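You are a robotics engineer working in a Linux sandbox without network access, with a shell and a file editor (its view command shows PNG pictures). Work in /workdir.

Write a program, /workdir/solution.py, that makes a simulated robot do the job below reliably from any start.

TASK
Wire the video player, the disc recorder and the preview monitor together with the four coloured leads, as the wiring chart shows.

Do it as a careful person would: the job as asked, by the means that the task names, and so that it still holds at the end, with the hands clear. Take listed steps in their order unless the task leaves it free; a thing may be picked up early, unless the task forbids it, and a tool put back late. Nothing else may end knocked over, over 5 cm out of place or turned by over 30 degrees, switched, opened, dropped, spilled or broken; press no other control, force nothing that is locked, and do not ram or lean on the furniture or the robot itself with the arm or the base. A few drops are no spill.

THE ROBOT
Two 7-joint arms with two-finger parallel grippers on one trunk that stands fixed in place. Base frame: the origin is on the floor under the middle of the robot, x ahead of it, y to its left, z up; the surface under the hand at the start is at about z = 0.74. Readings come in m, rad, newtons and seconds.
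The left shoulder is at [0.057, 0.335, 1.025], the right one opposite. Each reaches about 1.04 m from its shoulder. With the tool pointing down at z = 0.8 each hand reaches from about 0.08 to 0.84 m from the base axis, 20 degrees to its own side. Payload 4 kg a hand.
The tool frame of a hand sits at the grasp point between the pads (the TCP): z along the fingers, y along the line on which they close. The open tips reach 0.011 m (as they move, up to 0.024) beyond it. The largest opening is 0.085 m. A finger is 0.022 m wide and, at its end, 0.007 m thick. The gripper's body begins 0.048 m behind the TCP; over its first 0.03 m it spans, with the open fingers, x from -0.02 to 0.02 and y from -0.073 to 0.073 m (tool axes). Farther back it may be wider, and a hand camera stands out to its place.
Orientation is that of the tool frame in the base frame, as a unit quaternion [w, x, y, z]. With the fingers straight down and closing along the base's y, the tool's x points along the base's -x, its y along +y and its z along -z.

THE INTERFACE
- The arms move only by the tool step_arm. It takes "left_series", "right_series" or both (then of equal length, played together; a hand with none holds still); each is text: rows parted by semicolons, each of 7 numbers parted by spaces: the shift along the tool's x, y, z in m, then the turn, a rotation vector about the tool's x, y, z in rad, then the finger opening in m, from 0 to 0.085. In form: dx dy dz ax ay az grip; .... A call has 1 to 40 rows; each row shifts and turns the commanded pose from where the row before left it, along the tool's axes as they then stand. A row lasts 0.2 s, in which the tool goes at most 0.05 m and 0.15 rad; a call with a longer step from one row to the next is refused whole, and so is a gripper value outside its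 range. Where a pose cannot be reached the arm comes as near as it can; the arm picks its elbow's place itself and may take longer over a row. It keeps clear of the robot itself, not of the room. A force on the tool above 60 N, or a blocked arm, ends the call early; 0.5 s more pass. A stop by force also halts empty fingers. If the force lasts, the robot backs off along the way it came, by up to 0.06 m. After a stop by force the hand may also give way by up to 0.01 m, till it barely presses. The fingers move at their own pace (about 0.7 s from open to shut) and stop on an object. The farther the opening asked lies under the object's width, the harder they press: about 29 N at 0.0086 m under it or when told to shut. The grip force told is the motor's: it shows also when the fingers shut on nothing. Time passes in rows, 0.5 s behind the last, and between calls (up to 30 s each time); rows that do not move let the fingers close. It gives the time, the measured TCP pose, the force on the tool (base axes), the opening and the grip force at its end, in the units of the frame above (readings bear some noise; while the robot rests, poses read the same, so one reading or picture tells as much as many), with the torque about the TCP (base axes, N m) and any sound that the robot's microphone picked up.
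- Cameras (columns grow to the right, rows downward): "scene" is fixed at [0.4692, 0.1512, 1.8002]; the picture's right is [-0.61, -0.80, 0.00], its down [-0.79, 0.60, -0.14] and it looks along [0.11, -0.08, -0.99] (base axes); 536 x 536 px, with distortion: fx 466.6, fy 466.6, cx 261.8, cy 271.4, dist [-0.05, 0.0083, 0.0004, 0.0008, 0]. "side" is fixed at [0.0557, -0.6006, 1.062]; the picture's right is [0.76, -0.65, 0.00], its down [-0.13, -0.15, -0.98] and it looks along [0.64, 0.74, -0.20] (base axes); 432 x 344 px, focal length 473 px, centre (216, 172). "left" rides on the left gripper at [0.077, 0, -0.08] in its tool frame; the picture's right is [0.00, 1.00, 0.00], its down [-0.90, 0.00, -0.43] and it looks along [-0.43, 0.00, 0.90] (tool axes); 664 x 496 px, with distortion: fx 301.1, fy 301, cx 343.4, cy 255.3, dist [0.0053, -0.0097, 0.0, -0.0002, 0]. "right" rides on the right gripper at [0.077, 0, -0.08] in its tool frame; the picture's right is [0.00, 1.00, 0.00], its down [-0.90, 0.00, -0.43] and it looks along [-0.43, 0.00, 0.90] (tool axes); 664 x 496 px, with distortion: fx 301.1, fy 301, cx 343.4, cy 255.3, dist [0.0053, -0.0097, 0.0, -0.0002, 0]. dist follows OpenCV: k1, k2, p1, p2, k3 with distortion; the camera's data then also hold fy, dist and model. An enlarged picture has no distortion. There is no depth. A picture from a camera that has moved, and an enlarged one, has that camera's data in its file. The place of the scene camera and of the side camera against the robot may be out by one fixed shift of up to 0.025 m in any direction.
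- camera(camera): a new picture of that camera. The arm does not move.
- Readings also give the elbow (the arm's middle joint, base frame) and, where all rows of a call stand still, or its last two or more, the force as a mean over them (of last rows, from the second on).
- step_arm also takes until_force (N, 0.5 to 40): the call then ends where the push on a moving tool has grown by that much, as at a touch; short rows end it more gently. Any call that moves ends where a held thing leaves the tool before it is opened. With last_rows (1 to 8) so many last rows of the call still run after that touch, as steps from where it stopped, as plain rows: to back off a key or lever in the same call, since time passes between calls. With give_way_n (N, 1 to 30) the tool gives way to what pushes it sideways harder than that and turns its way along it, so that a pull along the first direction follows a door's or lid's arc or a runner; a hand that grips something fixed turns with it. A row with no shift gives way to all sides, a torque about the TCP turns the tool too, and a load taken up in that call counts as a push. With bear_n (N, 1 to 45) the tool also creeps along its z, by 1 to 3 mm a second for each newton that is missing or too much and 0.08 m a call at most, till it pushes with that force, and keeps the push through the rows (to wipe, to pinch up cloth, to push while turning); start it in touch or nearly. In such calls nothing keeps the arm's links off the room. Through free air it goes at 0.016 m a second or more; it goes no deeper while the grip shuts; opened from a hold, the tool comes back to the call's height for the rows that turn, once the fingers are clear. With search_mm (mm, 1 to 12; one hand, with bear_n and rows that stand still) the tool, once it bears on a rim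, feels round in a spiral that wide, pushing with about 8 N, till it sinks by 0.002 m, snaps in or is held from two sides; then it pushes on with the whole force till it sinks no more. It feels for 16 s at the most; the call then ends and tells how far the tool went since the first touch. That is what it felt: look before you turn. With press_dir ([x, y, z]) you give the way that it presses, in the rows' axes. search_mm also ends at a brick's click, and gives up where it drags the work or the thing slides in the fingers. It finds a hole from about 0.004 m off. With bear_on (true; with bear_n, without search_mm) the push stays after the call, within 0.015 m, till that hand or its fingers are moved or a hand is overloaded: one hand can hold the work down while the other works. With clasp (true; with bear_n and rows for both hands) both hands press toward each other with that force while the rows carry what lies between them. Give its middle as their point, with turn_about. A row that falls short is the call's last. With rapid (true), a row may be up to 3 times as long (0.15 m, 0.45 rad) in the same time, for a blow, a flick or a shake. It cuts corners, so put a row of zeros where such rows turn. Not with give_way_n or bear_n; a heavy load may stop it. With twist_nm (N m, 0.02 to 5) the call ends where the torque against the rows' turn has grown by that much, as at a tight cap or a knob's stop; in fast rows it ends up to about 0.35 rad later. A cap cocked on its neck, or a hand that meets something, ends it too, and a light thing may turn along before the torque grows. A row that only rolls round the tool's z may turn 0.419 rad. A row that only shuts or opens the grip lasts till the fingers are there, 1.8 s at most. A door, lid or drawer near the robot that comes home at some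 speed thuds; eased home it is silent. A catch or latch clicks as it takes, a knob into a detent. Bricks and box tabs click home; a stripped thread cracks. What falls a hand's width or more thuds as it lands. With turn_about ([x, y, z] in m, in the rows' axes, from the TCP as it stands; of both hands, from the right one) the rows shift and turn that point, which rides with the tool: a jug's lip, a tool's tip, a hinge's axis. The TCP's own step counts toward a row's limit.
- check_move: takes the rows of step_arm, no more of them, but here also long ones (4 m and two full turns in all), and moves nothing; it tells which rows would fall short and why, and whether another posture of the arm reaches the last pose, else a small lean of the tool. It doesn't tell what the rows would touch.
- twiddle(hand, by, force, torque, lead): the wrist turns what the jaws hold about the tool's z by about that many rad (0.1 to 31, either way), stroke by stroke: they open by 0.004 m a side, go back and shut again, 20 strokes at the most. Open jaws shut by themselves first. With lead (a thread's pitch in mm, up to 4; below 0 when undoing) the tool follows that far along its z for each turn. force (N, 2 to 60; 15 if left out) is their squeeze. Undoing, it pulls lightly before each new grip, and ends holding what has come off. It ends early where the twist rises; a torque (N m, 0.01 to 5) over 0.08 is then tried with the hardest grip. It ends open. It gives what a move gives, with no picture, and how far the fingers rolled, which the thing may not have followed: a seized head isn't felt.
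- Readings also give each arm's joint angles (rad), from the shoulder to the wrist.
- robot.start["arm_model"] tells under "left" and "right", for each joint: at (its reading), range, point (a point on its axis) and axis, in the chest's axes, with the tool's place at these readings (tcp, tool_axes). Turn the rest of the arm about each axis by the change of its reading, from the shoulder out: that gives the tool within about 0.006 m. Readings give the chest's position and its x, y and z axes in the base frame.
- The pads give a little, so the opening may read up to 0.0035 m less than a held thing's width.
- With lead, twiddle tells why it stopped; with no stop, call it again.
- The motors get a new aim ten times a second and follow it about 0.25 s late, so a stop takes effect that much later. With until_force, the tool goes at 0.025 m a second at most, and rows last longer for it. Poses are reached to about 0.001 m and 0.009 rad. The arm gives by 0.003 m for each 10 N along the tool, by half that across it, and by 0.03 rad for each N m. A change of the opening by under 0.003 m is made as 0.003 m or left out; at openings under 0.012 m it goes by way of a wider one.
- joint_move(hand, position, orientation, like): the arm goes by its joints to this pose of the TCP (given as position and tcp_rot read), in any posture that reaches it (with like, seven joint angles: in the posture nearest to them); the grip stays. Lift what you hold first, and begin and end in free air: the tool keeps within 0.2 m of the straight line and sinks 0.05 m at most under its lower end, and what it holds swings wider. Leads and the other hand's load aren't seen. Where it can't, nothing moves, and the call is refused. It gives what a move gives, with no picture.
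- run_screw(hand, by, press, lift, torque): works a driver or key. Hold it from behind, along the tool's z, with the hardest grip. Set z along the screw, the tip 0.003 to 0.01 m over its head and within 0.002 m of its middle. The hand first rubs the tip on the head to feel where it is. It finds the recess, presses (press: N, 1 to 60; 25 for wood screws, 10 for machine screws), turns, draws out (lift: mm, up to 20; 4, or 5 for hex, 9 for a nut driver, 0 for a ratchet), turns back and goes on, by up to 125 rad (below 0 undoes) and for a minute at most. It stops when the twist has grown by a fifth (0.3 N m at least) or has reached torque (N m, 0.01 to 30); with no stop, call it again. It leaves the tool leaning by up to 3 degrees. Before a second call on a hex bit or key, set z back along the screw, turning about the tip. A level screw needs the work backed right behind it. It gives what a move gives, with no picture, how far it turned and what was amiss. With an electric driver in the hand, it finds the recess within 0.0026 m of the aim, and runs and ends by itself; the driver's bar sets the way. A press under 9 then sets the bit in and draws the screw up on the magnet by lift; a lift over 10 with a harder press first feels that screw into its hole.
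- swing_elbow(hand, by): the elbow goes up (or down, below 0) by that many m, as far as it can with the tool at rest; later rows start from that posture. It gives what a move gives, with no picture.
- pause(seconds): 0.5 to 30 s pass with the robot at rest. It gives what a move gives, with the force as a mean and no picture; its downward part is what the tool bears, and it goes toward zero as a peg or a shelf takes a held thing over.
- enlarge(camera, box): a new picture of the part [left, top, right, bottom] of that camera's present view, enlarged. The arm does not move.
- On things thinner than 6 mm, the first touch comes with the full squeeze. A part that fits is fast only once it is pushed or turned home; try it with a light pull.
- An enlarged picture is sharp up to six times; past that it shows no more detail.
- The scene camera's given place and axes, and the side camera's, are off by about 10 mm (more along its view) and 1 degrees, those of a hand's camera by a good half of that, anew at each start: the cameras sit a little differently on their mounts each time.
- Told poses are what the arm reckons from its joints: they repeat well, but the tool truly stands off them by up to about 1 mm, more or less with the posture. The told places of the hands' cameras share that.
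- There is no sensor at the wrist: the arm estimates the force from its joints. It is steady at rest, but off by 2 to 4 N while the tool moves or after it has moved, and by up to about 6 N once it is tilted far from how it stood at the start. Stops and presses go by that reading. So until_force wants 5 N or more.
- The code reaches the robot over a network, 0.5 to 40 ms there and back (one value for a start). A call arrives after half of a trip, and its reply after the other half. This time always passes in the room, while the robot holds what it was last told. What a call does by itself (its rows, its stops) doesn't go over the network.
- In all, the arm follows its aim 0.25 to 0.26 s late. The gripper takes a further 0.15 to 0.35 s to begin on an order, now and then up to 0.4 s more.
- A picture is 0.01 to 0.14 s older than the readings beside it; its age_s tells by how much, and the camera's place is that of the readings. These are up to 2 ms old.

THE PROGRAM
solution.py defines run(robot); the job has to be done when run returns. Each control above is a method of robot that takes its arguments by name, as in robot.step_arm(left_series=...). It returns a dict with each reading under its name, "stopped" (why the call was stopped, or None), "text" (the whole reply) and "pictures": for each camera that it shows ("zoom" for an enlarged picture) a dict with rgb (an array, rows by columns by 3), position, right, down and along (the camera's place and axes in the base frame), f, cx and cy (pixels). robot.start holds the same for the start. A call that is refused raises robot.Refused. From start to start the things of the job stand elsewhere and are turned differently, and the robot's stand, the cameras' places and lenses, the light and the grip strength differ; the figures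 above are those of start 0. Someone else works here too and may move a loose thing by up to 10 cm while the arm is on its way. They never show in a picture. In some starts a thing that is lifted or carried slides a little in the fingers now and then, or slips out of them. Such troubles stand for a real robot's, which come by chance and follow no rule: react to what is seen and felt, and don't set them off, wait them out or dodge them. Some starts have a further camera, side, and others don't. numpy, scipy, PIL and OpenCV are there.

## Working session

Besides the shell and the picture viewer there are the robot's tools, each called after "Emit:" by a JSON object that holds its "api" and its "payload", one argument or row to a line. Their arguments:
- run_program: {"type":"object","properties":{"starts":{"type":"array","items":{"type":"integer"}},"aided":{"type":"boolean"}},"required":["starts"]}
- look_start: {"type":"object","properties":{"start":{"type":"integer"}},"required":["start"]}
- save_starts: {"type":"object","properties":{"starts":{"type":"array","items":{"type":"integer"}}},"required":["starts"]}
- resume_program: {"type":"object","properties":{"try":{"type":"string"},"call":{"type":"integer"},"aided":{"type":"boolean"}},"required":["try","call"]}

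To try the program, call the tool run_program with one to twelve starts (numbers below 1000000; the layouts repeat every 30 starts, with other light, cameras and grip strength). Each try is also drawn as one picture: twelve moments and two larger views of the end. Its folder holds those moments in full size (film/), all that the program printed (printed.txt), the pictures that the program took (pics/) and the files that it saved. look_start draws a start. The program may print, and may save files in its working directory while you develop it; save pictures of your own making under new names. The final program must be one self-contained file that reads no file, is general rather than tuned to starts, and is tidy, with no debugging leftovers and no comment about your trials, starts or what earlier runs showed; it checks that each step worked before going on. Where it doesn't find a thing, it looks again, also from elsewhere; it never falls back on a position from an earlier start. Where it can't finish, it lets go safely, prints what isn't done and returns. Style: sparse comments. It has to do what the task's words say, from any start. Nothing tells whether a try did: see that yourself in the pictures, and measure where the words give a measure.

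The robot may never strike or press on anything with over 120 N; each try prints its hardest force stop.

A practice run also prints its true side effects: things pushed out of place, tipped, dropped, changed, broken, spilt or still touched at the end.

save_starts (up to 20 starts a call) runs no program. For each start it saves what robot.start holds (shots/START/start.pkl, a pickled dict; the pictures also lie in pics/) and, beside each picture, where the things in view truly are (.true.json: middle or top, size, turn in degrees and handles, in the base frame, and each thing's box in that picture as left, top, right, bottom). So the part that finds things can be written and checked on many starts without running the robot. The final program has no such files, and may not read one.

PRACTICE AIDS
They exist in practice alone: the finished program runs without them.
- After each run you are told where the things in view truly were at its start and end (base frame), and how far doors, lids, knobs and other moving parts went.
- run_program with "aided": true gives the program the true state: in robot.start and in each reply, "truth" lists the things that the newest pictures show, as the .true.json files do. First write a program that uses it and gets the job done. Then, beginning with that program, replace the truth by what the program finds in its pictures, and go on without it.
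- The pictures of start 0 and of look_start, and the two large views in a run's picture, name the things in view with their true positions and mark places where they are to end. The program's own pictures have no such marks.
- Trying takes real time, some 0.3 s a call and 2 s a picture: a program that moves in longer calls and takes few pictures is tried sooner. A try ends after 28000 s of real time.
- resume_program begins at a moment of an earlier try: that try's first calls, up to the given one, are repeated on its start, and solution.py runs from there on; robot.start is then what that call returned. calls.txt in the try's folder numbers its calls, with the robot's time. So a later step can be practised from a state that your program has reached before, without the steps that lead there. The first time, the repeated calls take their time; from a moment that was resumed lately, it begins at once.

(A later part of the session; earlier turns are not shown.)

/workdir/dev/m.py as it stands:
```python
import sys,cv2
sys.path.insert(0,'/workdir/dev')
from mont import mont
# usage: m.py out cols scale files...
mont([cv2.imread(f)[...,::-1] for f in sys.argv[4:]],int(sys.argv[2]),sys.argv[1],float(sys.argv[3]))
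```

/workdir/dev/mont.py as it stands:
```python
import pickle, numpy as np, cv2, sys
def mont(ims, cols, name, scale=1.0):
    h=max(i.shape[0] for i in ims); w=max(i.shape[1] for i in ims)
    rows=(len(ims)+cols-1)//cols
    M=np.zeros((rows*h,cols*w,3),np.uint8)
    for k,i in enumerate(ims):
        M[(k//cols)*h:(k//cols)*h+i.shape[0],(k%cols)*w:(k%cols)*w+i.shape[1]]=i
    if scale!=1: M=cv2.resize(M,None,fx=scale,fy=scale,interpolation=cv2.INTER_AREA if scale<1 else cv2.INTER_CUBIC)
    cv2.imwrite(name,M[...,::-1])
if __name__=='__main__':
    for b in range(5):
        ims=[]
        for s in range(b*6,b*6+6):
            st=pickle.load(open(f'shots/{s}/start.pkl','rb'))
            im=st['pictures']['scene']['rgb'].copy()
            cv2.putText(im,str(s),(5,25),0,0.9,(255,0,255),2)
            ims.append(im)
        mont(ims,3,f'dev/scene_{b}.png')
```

Emit:
{"api": "run_program", "payload": {
  "starts": [0,1,2,3,4,5,6,7,8,29],
  "aided": true
}}

```text
start 0: the program ran to its end; ended at 72 s after 58 calls; force stops 0; side effects: none; picture: runs/010_start0/film.png
truly, at the start (base frame, m): white phono lead middle [0.436, 0.356, 0.743]; white phono plug middle [0.555, 0.403, 0.746], turned -89.0 degrees; white phono plug middle [0.557, 0.313, 0.746], turned -89.0 degrees; yellow phono lead middle [0.392, 0.055, 0.742]; yellow phono plug middle [0.506, 0.113, 0.746], turned -83.0 degrees; yellow phono plug middle [0.517, 0.024, 0.746], turned -83.0 degrees; red phono lead middle [0.553, 0.074, 0.745]; red phono plug middle [0.617, 0.174, 0.746], turned -56.0 degrees; red phono plug middle [0.667, 0.1, 0.746], turned -56.0 degrees; blue phono lead middle [0.519, -0.178, 0.743]; blue phono plug middle [0.647, -0.162, 0.746],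 turned -103.0 degrees; blue phono plug middle [0.626, -0.25, 0.746], turned -103.0 degrees
truly, at the end (base frame, m): white phono lead middle [0.436, 0.356, 0.743]; white phono plug middle [0.555, 0.403, 0.746], turned -89.0 degrees; white phono plug middle [0.557, 0.313, 0.746], turned -89.0 degrees; yellow phono lead middle [0.392, 0.055, 0.742]; yellow phono plug middle [0.506, 0.113, 0.746], turned -83.0 degrees; yellow phono plug middle [0.517, 0.024, 0.746], turned -83.0 degrees; red phono lead middle [0.553, 0.074, 0.745]; red phono plug middle [0.617, 0.174, 0.746], turned -56.0 degrees; red phono plug middle [0.667, 0.1, 0.746], turned -56.0 degrees; blue phono lead middle [0.519, -0.178, 0.743]; blue phono plug middle [0.647, -0.162, 0.746], turned -103.0 degrees; blue phono plug middle [0.626, -0.25, 0.746], turned -103.0 degrees

start 1: the program ran to its end; ended at 67 s after 58 calls; force stops 0; side effects: none; picture: runs/010_start1/film.png
truly, at the start (base frame, m): white phono lead middle [0.511, 0.288, 0.743]; white phono plug middle [0.634, 0.251, 0.746], turned -127.0 degrees; white phono plug middle [0.58, 0.18, 0.746], turned -127.0 degrees; yellow phono lead middle [0.493, -0.042, 0.743]; yellow phono plug middle [0.619, -0.029, 0.746], turned -110.0 degrees; yellow phono plug middle [0.598, -0.122, 0.746], turned -105.0 degrees; red phono lead middle [0.5, -0.154, 0.744]; red phono plug middle [0.551, -0.031, 0.746], turned -52.0 degrees; red phono plug middle [0.651, -0.163, 0.746], turned -78.0 degrees; blue phono lead middle [0.585, -0.382, 0.743]; blue phono plug middle [0.713, -0.366, 0.746], turned -104.0 degrees; blue phono plug middle [0.692, -0.454, 0.746], turned -104.0 degrees; video player middle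 [0.808, 0.229, 0.786], turned -91.0 degrees; disc recorder middle [0.82, -0.125, 0.779], turned -90.0 degrees
truly, at the end (base frame, m): white phono lead middle [0.511, 0.288, 0.743]; white phono plug middle [0.634, 0.251, 0.746], turned -127.0 degrees; white phono plug middle [0.58, 0.18, 0.746], turned -127.0 degrees; yellow phono lead middle [0.493, -0.042, 0.743]; yellow phono plug middle [0.619, -0.029, 0.746], turned -110.0 degrees; yellow phono plug middle [0.598, -0.122, 0.746], turned -105.0 degrees; red phono lead middle [0.5, -0.154, 0.744]; red phono plug middle [0.551, -0.031, 0.746], turned -52.0 degrees; red phono plug middle [0.651, -0.163, 0.746], turned -78.0 degrees; blue phono lead middle [0.585, -0.382, 0.743]; blue phono plug middle [0.713, -0.366, 0.746], turned -104.0 degrees; blue phono plug middle [0.692, -0.454, 0.746], turned -104.0 degrees

start 2: the program ran to its end; ended at 69 s after 58 calls; force stops 0; side effects: none; picture: runs/010_start2/film.png
truly, at the start (base frame, m): white phono lead middle [0.441, 0.268, 0.743]; white phono plug middle [0.567, 0.245, 0.746], turned -121.0 degrees; white phono plug middle [0.521, 0.168, 0.746], turned -121.0 degrees; yellow phono lead middle [0.465, 0.048, 0.743]; yellow phono plug middle [0.581, 0.104, 0.746], turned -85.0 degrees; yellow phono plug middle [0.589, 0.014, 0.746], turned -85.0 degrees; red phono lead middle [0.528, -0.21, 0.743]; red phono plug middle [0.655, -0.192, 0.746], turned -102.0 degrees; red phono plug middle [0.637, -0.28, 0.746], turned -102.0 degrees; blue phono lead middle [0.404, -0.197, 0.743]; blue phono plug middle [0.522, -0.146, 0.746], turned -87.0 degrees; blue phono plug middle [0.526, -0.235, 0.746], turned -87.0 degrees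; disc recorder middle [0.82, -0.128, 0.779], turned -88.0 degrees
truly, at the end (base frame, m): white phono lead middle [0.441, 0.268, 0.743]; white phono plug middle [0.567, 0.245, 0.746], turned -121.0 degrees; white phono plug middle [0.521, 0.168, 0.746], turned -121.0 degrees; yellow phono lead middle [0.465, 0.048, 0.743]; yellow phono plug middle [0.581, 0.104, 0.746], turned -85.0 degrees; yellow phono plug middle [0.589, 0.014, 0.746], turned -85.0 degrees; red phono lead middle [0.528, -0.21, 0.743]; red phono plug middle [0.655, -0.192, 0.746], turned -102.0 degrees; red phono plug middle [0.637, -0.28, 0.746], turned -102.0 degrees; blue phono lead middle [0.404, -0.197, 0.743]; blue phono plug middle [0.522, -0.146, 0.746], turned -87.0 degrees; blue phono plug middle [0.526, -0.235, 0.746], turned -87.0 degrees

start 3: the program ran to its end; ended at 65 s after 58 calls; force stops 0; side effects: none; picture: runs/010_start3/film.png
truly, at the start (base frame, m): white phono lead middle [0.469, 0.283, 0.743]; white phono plug middle [0.596, 0.301, 0.746], turned -103.0 degrees; white phono plug middle [0.577, 0.213, 0.746], turned -103.0 degrees; yellow phono lead middle [0.45, 0.102, 0.743]; yellow phono plug middle [0.564, 0.162, 0.746], turned -83.0 degrees; yellow phono plug middle [0.574, 0.072, 0.746], turned -83.0 degrees; red phono lead middle [0.497, -0.083, 0.743]; red phono plug middle [0.625, -0.068, 0.746], turned -104.0 degrees; red phono plug middle [0.604, -0.156, 0.746], turned -104.0 degrees; blue phono lead middle [0.426, -0.094, 0.744]; blue phono plug middle [0.554, -0.085, 0.746], turned -106.0 degrees; blue phono plug middle [0.529, -0.171, 0.746], turned -106.0 degrees
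truly, at the end (base frame, m): white phono lead middle [0.469, 0.283, 0.743]; white phono plug middle [0.596, 0.301, 0.746], turned -103.0 degrees; white phono plug middle [0.577, 0.213, 0.746], turned -103.0 degrees; yellow phono lead middle [0.45, 0.102, 0.743]; yellow phono plug middle [0.564, 0.162, 0.746], turned -83.0 degrees; yellow phono plug middle [0.574, 0.072, 0.746], turned -83.0 degrees; red phono lead middle [0.497, -0.083, 0.743]; red phono plug middle [0.625, -0.068, 0.746], turned -104.0 degrees; red phono plug middle [0.604, -0.156, 0.746], turned -104.0 degrees; blue phono lead middle [0.426, -0.094, 0.744]; blue phono plug middle [0.554, -0.085, 0.746], turned -106.0 degrees; blue phono plug middle [0.529, -0.171, 0.746], turned -106.0 degrees

start 4: the program ran to its end; ended at 69 s after 58 calls; force stops 0; side effects: none; picture: runs/010_start4/film.png
truly, at the start (base frame, m): white phono lead middle [0.425, 0.183, 0.743]; white phono plug middle [0.551, 0.211, 0.746], turned -98.0 degrees; white phono plug middle [0.539, 0.122, 0.746], turned -98.0 degrees; yellow phono lead middle [0.437, -0.075, 0.744]; yellow phono plug middle [0.527, 0.021, 0.746], turned -61.0 degrees; yellow phono plug middle [0.559, -0.058, 0.746], turned -61.0 degrees; red phono lead middle [0.456, -0.173, 0.745]; red phono plug middle [0.578, -0.141, 0.746], turned -97.0 degrees; red phono plug middle [0.574, -0.228, 0.746], turned -96.0 degrees; blue phono lead middle [0.499, -0.254, 0.743]; blue phono plug middle [0.623, -0.282, 0.746], turned -123.0 degrees; blue phono plug middle [0.575, -0.357, 0.746], turned -123.0 degrees
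truly, at the end (base frame, m): white phono lead middle [0.425, 0.183, 0.743]; white phono plug middle [0.551, 0.211, 0.746], turned -98.0 degrees; white phono plug middle [0.539, 0.122, 0.746], turned -98.0 degrees; yellow phono lead middle [0.437, -0.075, 0.744]; yellow phono plug middle [0.527, 0.021, 0.746], turned -61.0 degrees; yellow phono plug middle [0.559, -0.058, 0.746], turned -61.0 degrees; red phono lead middle [0.456, -0.173, 0.745]; red phono plug middle [0.578, -0.141, 0.746], turned -97.0 degrees; red phono plug middle [0.574, -0.228, 0.746], turned -96.0 degrees; blue phono lead middle [0.499, -0.254, 0.743]; blue phono plug middle [0.623, -0.282, 0.746], turned -123.0 degrees; blue phono plug middle [0.575, -0.357, 0.746], turned -123.0 degrees

start 5: the program ran to its end; ended at 66 s after 58 calls; force stops 0; side effects: none; picture: runs/010_start5/film.png
truly, at the start (base frame, m): white phono lead middle [0.428, 0.362, 0.743]; white phono plug middle [0.554, 0.339, 0.746], turned -121.0 degrees; white phono plug middle [0.507, 0.262, 0.746], turned -121.0 degrees; yellow phono lead middle [0.377, 0.072, 0.744]; yellow phono plug middle [0.5, 0.071, 0.746], turned -112.0 degrees; yellow phono plug middle [0.479, -0.012, 0.746], turned -112.0 degrees; red phono lead middle [0.456, 0.021, 0.743]; red phono plug middle [0.586, 0.041, 0.746], turned -102.0 degrees; red phono plug middle [0.562, -0.047, 0.746], turned -100.0 degrees; blue phono lead middle [0.422, -0.221, 0.743]; blue phono plug middle [0.503, -0.123, 0.746], turned -60.0 degrees; blue phono plug middle [0.548, -0.201, 0.746], turned -60.0 degrees; preview monitor middle [0.809, -0.302, 0.83], turned -85.0 degrees; disc recorder middle [0.77, -0.025, 0.779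], turned -90.0 degrees; video player middle [0.749, 0.349, 0.786], turned -84.0 degrees
truly, at the end (base frame, m): white phono lead middle [0.428, 0.362, 0.743]; white phono plug middle [0.554, 0.339, 0.746], turned -121.0 degrees; white phono plug middle [0.507, 0.262, 0.746], turned -121.0 degrees; yellow phono lead middle [0.377, 0.072, 0.744]; yellow phono plug middle [0.5, 0.071, 0.746], turned -112.0 degrees; yellow phono plug middle [0.479, -0.012, 0.746], turned -112.0 degrees; red phono lead middle [0.456, 0.021, 0.743]; red phono plug middle [0.586, 0.041, 0.746], turned -102.0 degrees; red phono plug middle [0.562, -0.047, 0.746], turned -100.0 degrees; blue phono lead middle [0.422, -0.221, 0.743]; blue phono plug middle [0.503, -0.123, 0.746], turned -60.0 degrees; blue phono plug middle [0.548, -0.201, 0.746], turned -60.0 degrees

start 6: the program ran to its end; ended at 65 s after 58 calls; force stops 0; side effects: none; picture: runs/010_start6/film.png
truly, at the start (base frame, m): white phono lead middle [0.421, 0.26, 0.743]; white phono plug middle [0.544, 0.224, 0.746], turned -127.0 degrees; white phono plug middle [0.49, 0.152, 0.746], turned -127.0 degrees; yellow phono lead middle [0.385, 0.036, 0.744]; yellow phono plug middle [0.512, 0.057, 0.746], turned -101.0 degrees; yellow phono plug middle [0.495, -0.032, 0.746], turned -101.0 degrees; red phono lead middle [0.482, -0.035, 0.743]; red phono plug middle [0.608, -0.014, 0.746], turned -101.0 degrees; red phono plug middle [0.591, -0.102, 0.746], turned -101.0 degrees; blue phono lead middle [0.411, -0.348, 0.743]; blue phono plug middle [0.498, -0.255, 0.746], turned -64.0 degrees; blue phono plug middle [0.538, -0.335, 0.746], turned -64.0 degrees; video player middle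 [0.743, 0.233, 0.786], turned -92.0 degrees; disc recorder middle [0.77, -0.125, 0.779], turned -90.0 degrees; preview monitor middle [0.777, -0.436, 0.83], turned -118.0 degrees
truly, at the end (base frame, m): white phono lead middle [0.421, 0.26, 0.743]; white phono plug middle [0.544, 0.224, 0.746], turned -127.0 degrees; white phono plug middle [0.49, 0.152, 0.746], turned -127.0 degrees; yellow phono lead middle [0.385, 0.036, 0.744]; yellow phono plug middle [0.512, 0.057, 0.746], turned -101.0 degrees; yellow phono plug middle [0.495, -0.032, 0.746], turned -101.0 degrees; red phono lead middle [0.482, -0.035, 0.743]; red phono plug middle [0.608, -0.014, 0.746], turned -101.0 degrees; red phono plug middle [0.591, -0.102, 0.746], turned -101.0 degrees; blue phono lead middle [0.411, -0.348, 0.743]; blue phono plug middle [0.498, -0.255, 0.746], turned -64.0 degrees; blue phono plug middle [0.538, -0.335, 0.746], turned -64.0 degrees

start 7: the program ran to its end; ended at 66 s after 58 calls; force stops 0; side effects: none; picture: runs/010_start7/film.png
truly, at the start (base frame, m): white phono lead middle [0.416, 0.205, 0.743]; white phono plug middle [0.5, 0.304, 0.746], turned -60.0 degrees; white phono plug middle [0.542, 0.225, 0.746], turned -62.0 degrees; yellow phono lead middle [0.417, 0.129, 0.744]; yellow phono plug middle [0.546, 0.143, 0.746], turned -101.0 degrees; yellow phono plug middle [0.525, 0.069, 0.746], turned -99.0 degrees; red phono lead middle [0.413, -0.021, 0.743]; red phono plug middle [0.534, 0.023, 0.746], turned -90.0 degrees; red phono plug middle [0.533, -0.067, 0.746], turned -90.0 degrees; blue phono lead middle [0.434, -0.326, 0.743]; blue phono plug middle [0.517, -0.228, 0.746], turned -61.0 degrees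; blue phono plug middle [0.561, -0.307, 0.746], turned -61.0 degrees; preview monitor middle [0.742, -0.356, 0.83], turned -95.0 degrees; disc recorder middle [0.752, -0.074, 0.779], turned -91.0 degrees; video player middle [0.732, 0.288, 0.786], turned -87.0 degrees
truly, at the end (base frame, m): white phono lead middle [0.416, 0.205, 0.743]; white phono plug middle [0.5, 0.304, 0.746], turned -60.0 degrees; white phono plug middle [0.542, 0.225, 0.746], turned -62.0 degrees; yellow phono lead middle [0.417, 0.129, 0.744]; yellow phono plug middle [0.546, 0.143, 0.746], turned -101.0 degrees; yellow phono plug middle [0.525, 0.069, 0.746], turned -99.0 degrees; red phono lead middle [0.413, -0.021, 0.743]; red phono plug middle [0.534, 0.023, 0.746], turned -90.0 degrees; red phono plug middle [0.533, -0.067, 0.746], turned -90.0 degrees; blue phono lead middle [0.434, -0.326, 0.743]; blue phono plug middle [0.517, -0.228, 0.746], turned -61.0 degrees; blue phono plug middle [0.561, -0.307, 0.746], turned -61.0 degrees

start 8: the program ran to its end; ended at 66 s after 58 calls; force stops 0; side effects: none; picture: runs/010_start8/film.png
truly, at the start (base frame, m): white phono lead middle [0.526, 0.373, 0.743]; white phono plug middle [0.647, 0.416, 0.746], turned -91.0 degrees; white phono plug middle [0.646, 0.326, 0.746], turned -91.0 degrees; yellow phono lead middle [0.438, 0.047, 0.744]; yellow phono plug middle [0.563, 0.079, 0.746], turned -96.0 degrees; yellow phono plug middle [0.552, -0.01, 0.746], turned -96.0 degrees; red phono lead middle [0.508, -0.007, 0.743]; red phono plug middle [0.636, -0.014, 0.746], turned -114.0 degrees; red phono plug middle [0.6, -0.097, 0.746], turned -114.0 degrees; blue phono lead middle [0.471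, -0.234, 0.743]; blue phono plug middle [0.58, -0.166, 0.746], turned -79.0 degrees; blue phono plug middle [0.598, -0.254, 0.746], turned -79.0 degrees; preview monitor middle [0.786, -0.316, 0.83], turned -98.0 degrees; disc recorder middle [0.799, -0.021, 0.779], turned -90.0 degrees; video player middle [0.829, 0.343, 0.786], turned -91.0 degrees
truly, at the end (base frame, m): white phono lead middle [0.526, 0.373, 0.743]; white phono plug middle [0.647, 0.416, 0.746], turned -91.0 degrees; white phono plug middle [0.646, 0.326, 0.746], turned -91.0 degrees; yellow phono lead middle [0.438, 0.047, 0.744]; yellow phono plug middle [0.563, 0.079, 0.746], turned -96.0 degrees; yellow phono plug middle [0.552, -0.01, 0.746], turned -96.0 degrees; red phono lead middle [0.508, -0.007, 0.743]; red phono plug middle [0.636, -0.014, 0.746], turned -114.0 degrees; red phono plug middle [0.6, -0.097, 0.746], turned -114.0 degrees; blue phono lead middle [0.471, -0.234, 0.743]; blue phono plug middle [0.58, -0.166, 0.746], turned -79.0 degrees; blue phono plug middle [0.598, -0.254, 0.746], turned -79.0 degrees

start 29: the program ran to its end; ended at 72 s after 54 calls; force stops 0; side effects: none; picture: runs/010_start29/film.png
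truly, at the start (base frame, m): white phono lead middle [0.271, 0.414, 0.741]; white phono plug middle [0.362, 0.503, 0.746], turned -65.0 degrees; white phono plug middle [0.396, 0.426, 0.747], turned -66.0 degrees; yellow phono lead middle [0.373, 0.429, 0.743]; yellow phono plug middle [0.476, 0.505, 0.746], turned -74.0 degrees; yellow phono plug middle [0.5, 0.418, 0.746], turned -74.0 degrees; red phono lead middle [0.533, 0.301, 0.743]; red phono plug middle [0.585, 0.419, 0.746], turned -44.0 degrees; red phono plug middle [0.649, 0.356, 0.746], turned -44.0 degrees; blue phono lead middle [0.694, 0.105, 0.743]; blue phono plug middle [0.68, 0.233, 0.746], turned -15.0 degrees; blue phono plug middle [0.767, 0.21, 0.746], turned -14.0 degrees
truly, at the end (base frame, m): white phono lead middle [0.271, 0.414, 0.741]; white phono plug middle [0.362, 0.503, 0.746], turned -65.0 degrees; white phono plug middle [0.396, 0.426, 0.747], turned -66.0 degrees; yellow phono lead middle [0.373, 0.429, 0.743]; yellow phono plug middle [0.476, 0.505, 0.746], turned -74.0 degrees; yellow phono plug middle [0.5, 0.418, 0.746], turned -74.0 degrees; red phono lead middle [0.533, 0.301, 0.743]; red phono plug middle [0.585, 0.419, 0.746], turned -44.0 degrees; red phono plug middle [0.649, 0.356, 0.746], turned -44.0 degrees; blue phono lead middle [0.694, 0.105, 0.743]; blue phono plug middle [0.68, 0.233, 0.746], turned -15.0 degrees; blue phono plug middle [0.767, 0.21, 0.746], turned -14.0 degrees
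```

```bash
cd /workdir && grep -h "CAL\|fell short" runs/010_start*/notes.txt | cut -c1-220 | sed 's/np.float64//g; s/Unit(name=.recorder., origin=array//' | head -50
cat > dev/load.py <<'E'
import sys, json, pickle, glob, types, numpy as np, cv2
NS={}
def src(*names):
    exec('\n'.join(open(f'/workdir/src/{n}.py').read() for n in names), NS); return NS
def load(run):
    L=pickle.load(open(f'{run}/log.pkl','rb'))
    files=sorted(glob.glob(f'{run}/pics/*_zoom.png'),key=lambda f:int(f.split('/')[-1].split('_')[0]))
    views=[]
    for f,v in zip(files,L['views']):
        p=json.load(open(f[:-4]+'.json')); p['rgb']=cv2.imread(f)[...,::-1].copy()
        if 'told' in v: p.update(v['told'])
        arm=types.SimpleNamespace(camera_position=v['cam'][0],camera_axes=v['cam'][1],mount_error=v['mount'])
        w=NS['View'](p,arm); w.log=v; w.file=f; views.append(w)
    return L,views
E
python - <<'E'
import sys; sys.path.insert(0,'dev')
from load import *; from mont import mont
N=src('a_base','b_units')
ims=[];ims2=[]
for run in sorted(glob.glob('runs/010_*'))+glob.glob('runs/009_*'):
    L,V=load(run)
    w=[v for v in V if 'plug' in v.log['notes'] and 'white' in v.log['notes']['plug']['name']]
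    ims+=[v.rgb for v in w[:1]]
    ims2+=[v.rgb for v in V if v.log['box'][1]==25][:2]
mont(ims,4,'dev/v.png',0.6); mont(ims2,4,'dev/w.png',0.55)
E
```

```text
CAL left ([0.71044404, 0.0237955 , 0.77944581]), yaw=(0.003512160381554892)) [-0.4   0.37 -0.13] [-2.   2.8  2.6] 0.14091871079159252
CAL right ([0.7089631 , 0.02383619, 0.77932742]), yaw=(0.0023598608853420693)) [0.46 0.36 0.33] [ 4.   1.1 -7.5] 0.14030985398847176
CAL left ([ 0.71067907, -0.12462835,  0.77631493]), yaw=(-0.0019151263669303113)) [-0.32 -0.16  0.14] [ 3.1  0.6 -2. ] 0.23166456464191873
CAL right ([ 0.7106869 , -0.1251665 ,  0.78086139]), yaw=(0.0014095066176736302)) [-0.26 -0.14  0.09] [-0.9 -2.1  0.6] 0.11919828044313924
CAL left ([ 0.71057115, -0.13115222,  0.77915032]), yaw=(0.029204565029220135)) [ 0.22 -0.16 -0.28] [-2.2 -6.2  9.5] 0.16260285034317745
CAL right ([ 0.70946555, -0.1326813 ,  0.78199395]), yaw=(0.030198571165862317)) [ 0.01 -0.19 -0.12] [ 5.5  1.5 -0.3] 0.1535947187538855
CAL left ([0.6831752 , 0.43486214, 0.77909187]), yaw=(0.7867469255800256)) [ 0.69  0.01 -0.25] [-3.4 -1.3 -2.9] 0.12129454492442512
CAL left ([ 0.68875226, -0.09294607,  0.78170184]), yaw=(0.04369983617646858)) [ 0.35 -0.68  0.54] [-0.9  1.9  2. ] 0.11555943442354086
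CAL right ([ 0.68970102, -0.09367311,  0.77843926]), yaw=(0.0362125408056863)) [ 0.41 -0.61  0.77] [ 3.3  3.3 -5.4] 0.15044233740613838
CAL left ([ 0.71733036, -0.16748567,  0.7777677 ]), yaw=(-0.04333354503766526)) [ 0.08 -0.36 -0.2 ] [-0.1  1.1 -4. ] 0.12914582251678547
CAL right ([ 0.71684208, -0.16669145,  0.78108805]), yaw=(-0.0381116553567008)) [-0.1   0.03 -0.03] [3.  1.3 3. ] 0.15035148033108303
CAL left ([ 0.65872774, -0.02352988,  0.778501  ]), yaw=(0.001202241530879672)) [-0.23 -0.23 -0.13] [ 1.  -3.5 -3.9] 0.11450962496197155
CAL right ([ 0.6598849 , -0.0255831 ,  0.78014705]), yaw=(-0.00029158415292808676)) [ 0.07 -0.43 -0.1 ] [-0.7  3.2 -2.6] 0.1816507350208709
CAL left ([ 0.65905312, -0.12535445,  0.7785946 ]), yaw=(0.0008604685200617208)) [ 0.66 -0.03 -0.03] [ 0.4 -0.7  3.4] 0.17128755880078037
CAL right ([ 0.65921819, -0.12611258,  0.78176319]), yaw=(0.0009317616761904109)) [-0.09  0.2  -0.04] [-4.1  1.8  2.3] 0.1495656677396838
CAL left ([ 0.64233946, -0.07463824,  0.77796611]), yaw=(-0.018156773370753946)) [ 0.2  -0.47  0.43] [ 0.9 -3.3  3.7] 0.13563055475510238
CAL right ([ 0.64204524, -0.0724639 ,  0.77966657]), yaw=(-0.017308917692049453)) [0.09 0.07 0.41] [-2.6 -3.  -3.7] 0.11279340028341137
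CAL left ([ 0.68813207, -0.02258364,  0.77708554]), yaw=(0.0055413412282529165)) [ 0.26  0.74 -0.16] [-5.  -0.1  0.2] 0.17946695584763594
CAL right ([ 0.68898134, -0.02335946,  0.77987497]), yaw=(0.004232428680592891)) [ 0.29 -0.4   0.75] [ 1.3 -5.1  6.6] 0.19009502611326748
```

View /workdir/dev/v.png

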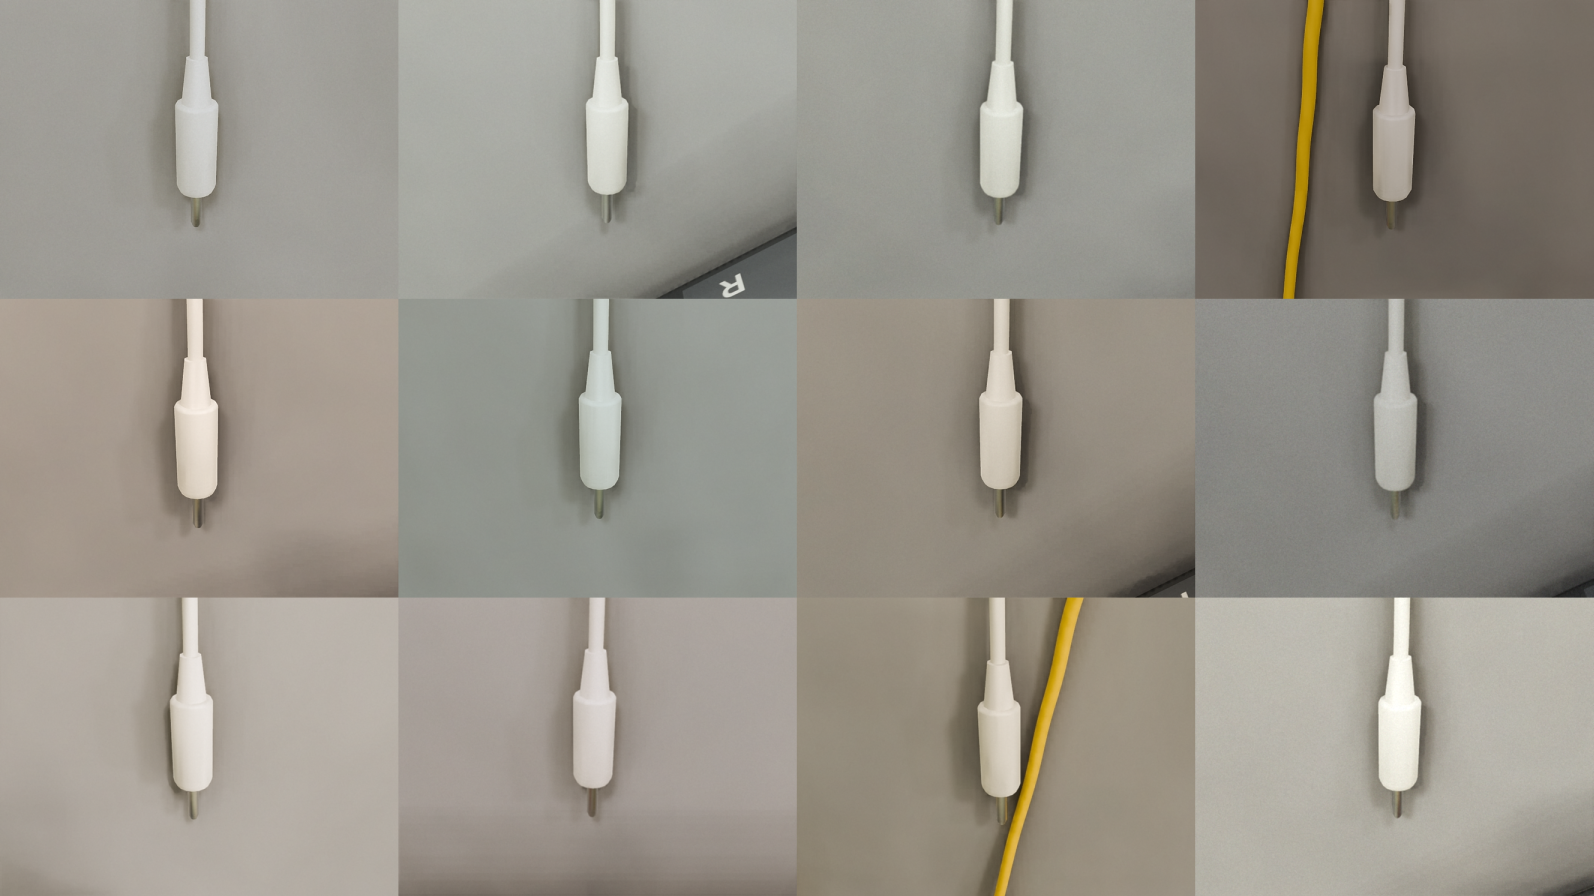

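View /workdir/dev/w.png

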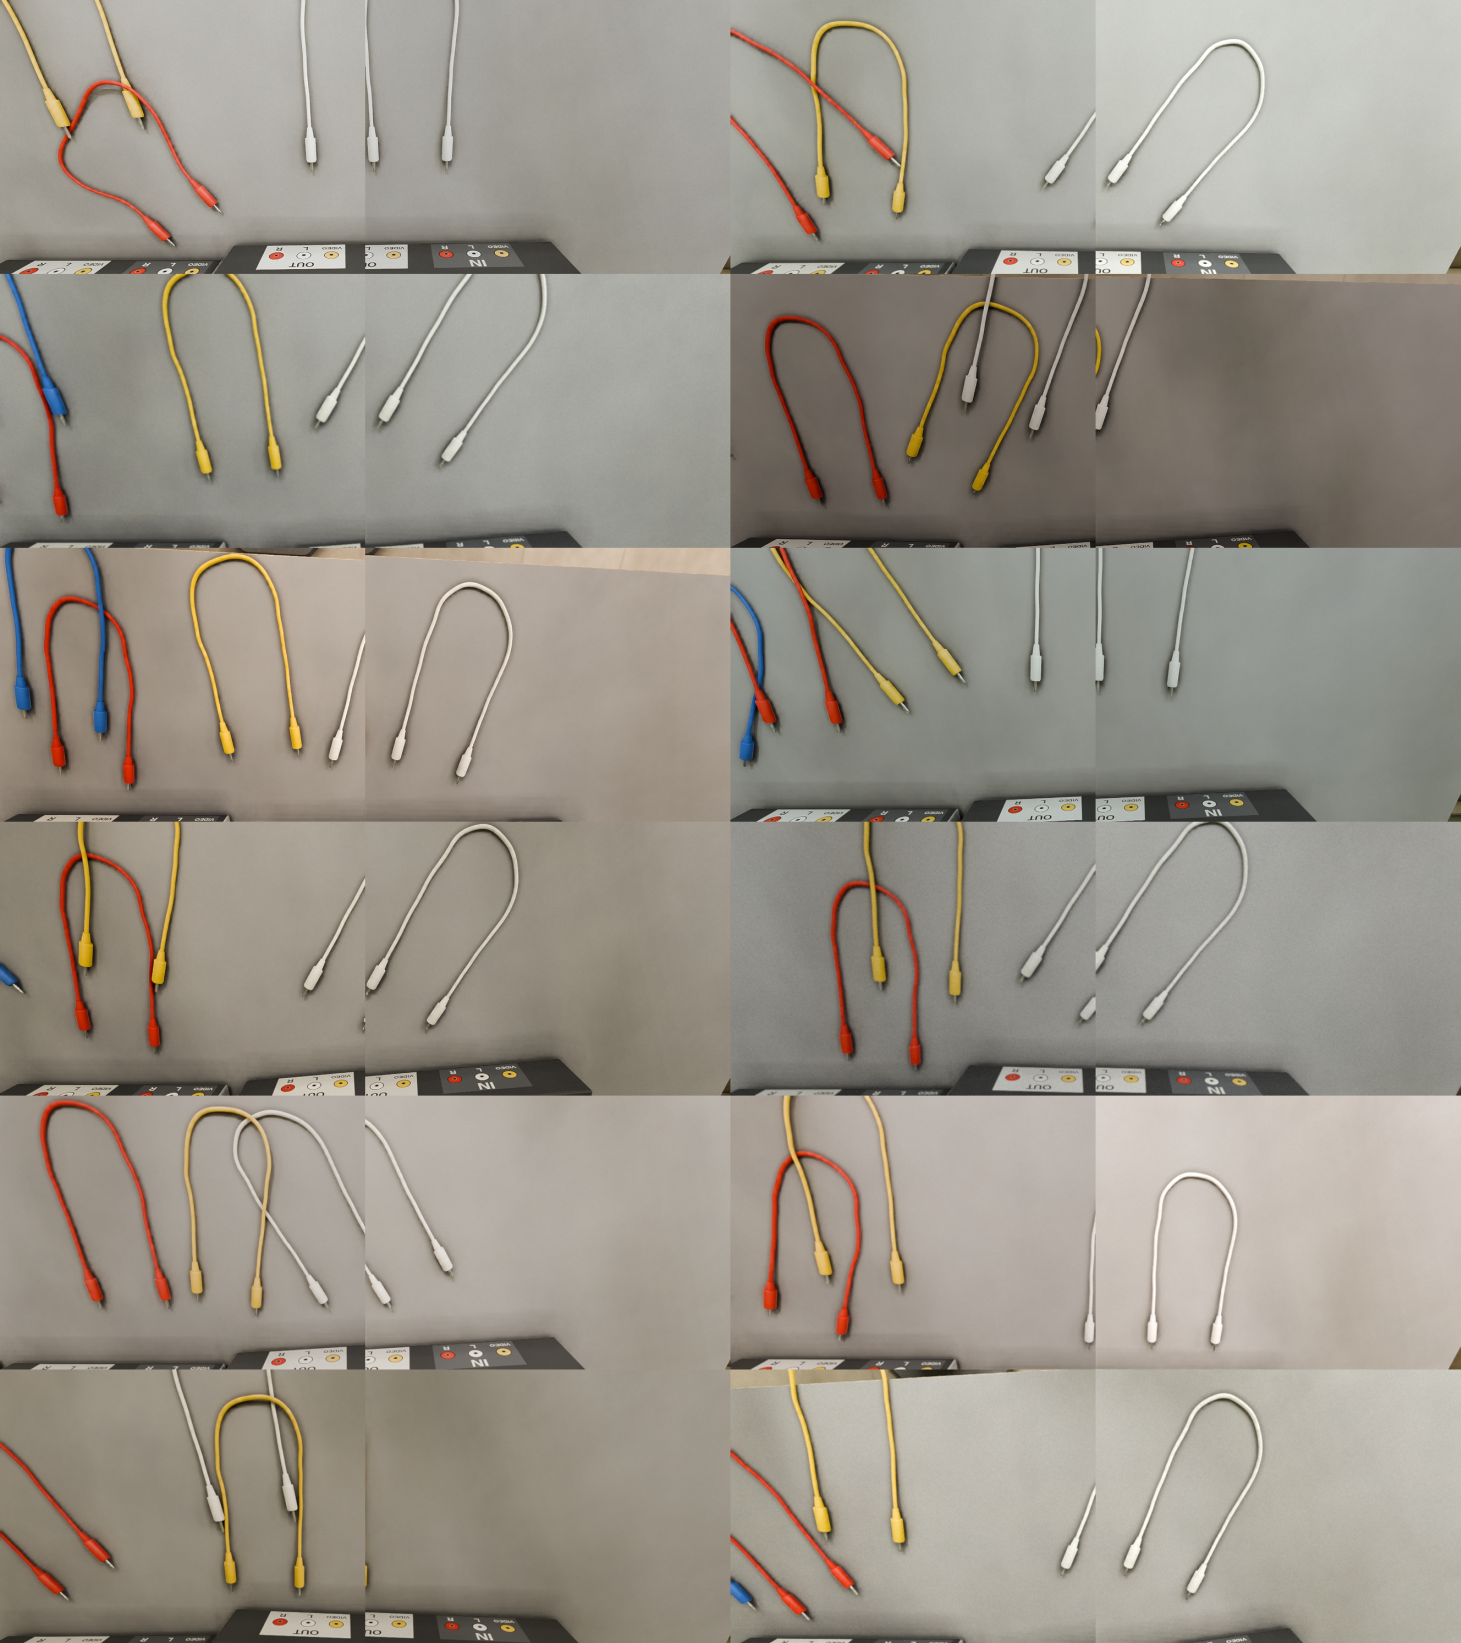

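```bash
cd /workdir && ls runs/008_start13/pics runs/007_start13/pics runs/005_start20/pics | tr '\n' ' '; python dev/m.py dev/v.png 4 0.6 $(ls runs/008_start13/pics/*_zoom.png | tail -8) $(ls runs/005_start20/pics/*_zoom.png | tail -4)
```

```text
runs/005_start20/pics: 000_left.json 000_left.png 000_right.json 000_right.png 000_scene.json 000_scene.png 000_side.json 000_side.png 003_right.json 003_right.png 004_zoom.json 004_zoom.png 006_right.json 006_right.png 007_zoom.json 007_zoom.png 010_right.json 010_right.png 011_zoom.json 011_zoom.png 013_right.json 013_right.png 014_zoom.json 014_zoom.png 016_right.json 016_right.png 017_zoom.json 017_zoom.png 020_right.json 020_right.png 021_zoom.json 021_zoom.png 024_right.json 024_right.png 025_zoom.json 025_zoom.png 029_right.json 029_right.png 030_zoom.json 030_zoom.png 033_right.json 033_right.png 034_zoom.json 034_zoom.png 038_right.json 038_right.png 039_zoom.json 039_zoom.png 042_right.json 042_right.png 043_zoom.json 043_zoom.png 046_right.json 046_right.png 047_zoom.json 047_zoom.png 051_right.json 051_right.png 052_zoom.json 052_zoom.png 055_right.json 055_right.png 056_zoom.json 056_zoom.png 060_right.json 060_right.png 061_zoom.json 061_zoom.png 064_right.json 064_right.png 065_zoom.json 065_zoom.png 069_right.json 069_right.png 070_zoom.json 070_zoom.png 073_right.json 073_right.png 074_zoom.json 074_zoom.png 078_right.json 078_right.png 079_zoom.json 079_zoom.png 082_right.json 082_right.png 083_zoom.json 083_zoom.png 087_right.json 087_right.png 088_zoom.json 088_zoom.png 091_right.json 091_right.png 092_zoom.json 092_zoom.png 097_left.json 097_left.png 098_zoom.json 098_zoom.png 100_left.json 100_left.png 101_zoom.json 101_zoom.png 104_left.json 104_left.png 105_zoom.json 105_zoom.png 107_left.json 107_left.png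 108_zoom.json 108_zoom.png 110_left.json 110_left.png 111_zoom.json 111_zoom.png 114_left.json 114_left.png 115_zoom.json 115_zoom.png 118_left.json 118_left.png 119_zoom.json 119_zoom.png 123_left.json 123_left.png 124_zoom.json 124_zoom.png 127_left.json 127_left.png 128_zoom.json 128_zoom.png 132_left.json 132_left.png 133_zoom.json 133_zoom.png 136_left.json 136_left.png 137_zoom.json 137_zoom.png 141_left.json 141_left.png 142_zoom.json 142_zoom.png 145_left.json 145_left.png 146_zoom.json 146_zoom.png 150_left.json 150_left.png 151_zoom.json 151_zoom.png 154_left.json 154_left.png 155_zoom.json 155_zoom.png 158_left.json 158_left.png 159_zoom.json 159_zoom.png 163_left.json 163_left.png 164_zoom.json 164_zoom.png 167_left.json 167_left.png 168_zoom.json 168_zoom.png 172_left.json 172_left.png 173_zoom.json 173_zoom.png 176_left.json 176_left.png 177_zoom.json 177_zoom.png 181_left.json 181_left.png 182_zoom.json 182_zoom.png 185_left.json 185_left.png 186_zoom.json 186_zoom.png  runs/007_start13/pics: 000_left.json 000_left.png 000_right.json 000_right.png 000_scene.json 000_scene.png 000_side.json 000_side.png 024_scene.json 024_scene.png 026_right.json 026_right.png 027_zoom.json 027_zoom.png 032_right.json 032_right.png 033_zoom.json 033_zoom.png 035_right.json 035_right.png 036_zoom.json 036_zoom.png 038_right.json 038_right.png 039_zoom.json 039_zoom.png 042_right.json 042_right.png 043_zoom.json 043_zoom.png 045_right.json 045_right.png 046_zoom.json 046_zoom.png 048_right.json 048_right.png 049_zoom.json 049_zoom.png 051_right.json 051_right.png 052_zoom.json 052_zoom.png 056_right.json 056_right.png 057_zoom.json 057_zoom.png 058_scene.json 058_scene.png 060_right.json 060_right.png 061_zoom.json 061_zoom.png 066_right.json 066_right.png 067_zoom.json 067_zoom.png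 069_right.json 069_right.png 070_zoom.json 070_zoom.png 072_right.json 072_right.png 073_zoom.json 073_zoom.png 076_right.json 076_right.png 077_zoom.json 077_zoom.png 079_right.json 079_right.png 080_zoom.json 080_zoom.png 082_right.json 082_right.png 083_zoom.json 083_zoom.png 086_right.json 086_right.png 087_zoom.json 087_zoom.png 089_right.json 089_right.png 090_zoom.json 090_zoom.png 092_right.json 092_right.png 093_zoom.json 093_zoom.png 097_right.json 097_right.png 098_zoom.json 098_zoom.png 099_scene.json 099_scene.png 100_side.json 100_side.png  runs/008_start13/pics: 000_left.json 000_left.png 000_right.json 000_right.png 000_scene.json 000_scene.png 000_side.json 000_side.png 029_left.json 029_left.png 031_left.json 031_left.png 033_left.json 033_left.png 037_scene.json 037_scene.png 038_right.json 038_right.png 040_right.json 040_right.png 041_zoom.json 041_zoom.png 046_right.json 046_right.png 047_zoom.json 047_zoom.png 049_right.json 049_right.png 050_zoom.json 050_zoom.png 052_right.json 052_right.png 053_zoom.json 053_zoom.png 056_right.json 056_right.png 057_zoom.json 057_zoom.png 059_right.json 059_right.png 060_zoom.json 060_zoom.png 063_right.json 063_right.png 064_zoom.json 064_zoom.png 065_scene.json 065_scene.png 066_right.json 066_right.png 068_right.json 068_right.png 069_zoom.json 069_zoom.png 074_right.json 074_right.png 075_zoom.json 075_zoom.png 077_right.json 077_right.png 078_zoom.json 078_zoom.png 080_right.json 080_right.png 081_zoom.json 081_zoom.png 084_right.json 084_right.png 085_zoom.json 085_zoom.png 087_right.json 087_right.png 088_zoom.json 088_zoom.png 092_right.json 092_right.png 093_zoom.json 093_zoom.png 094_scene.json 094_scene.png 095_side.json 095_side.png 
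```

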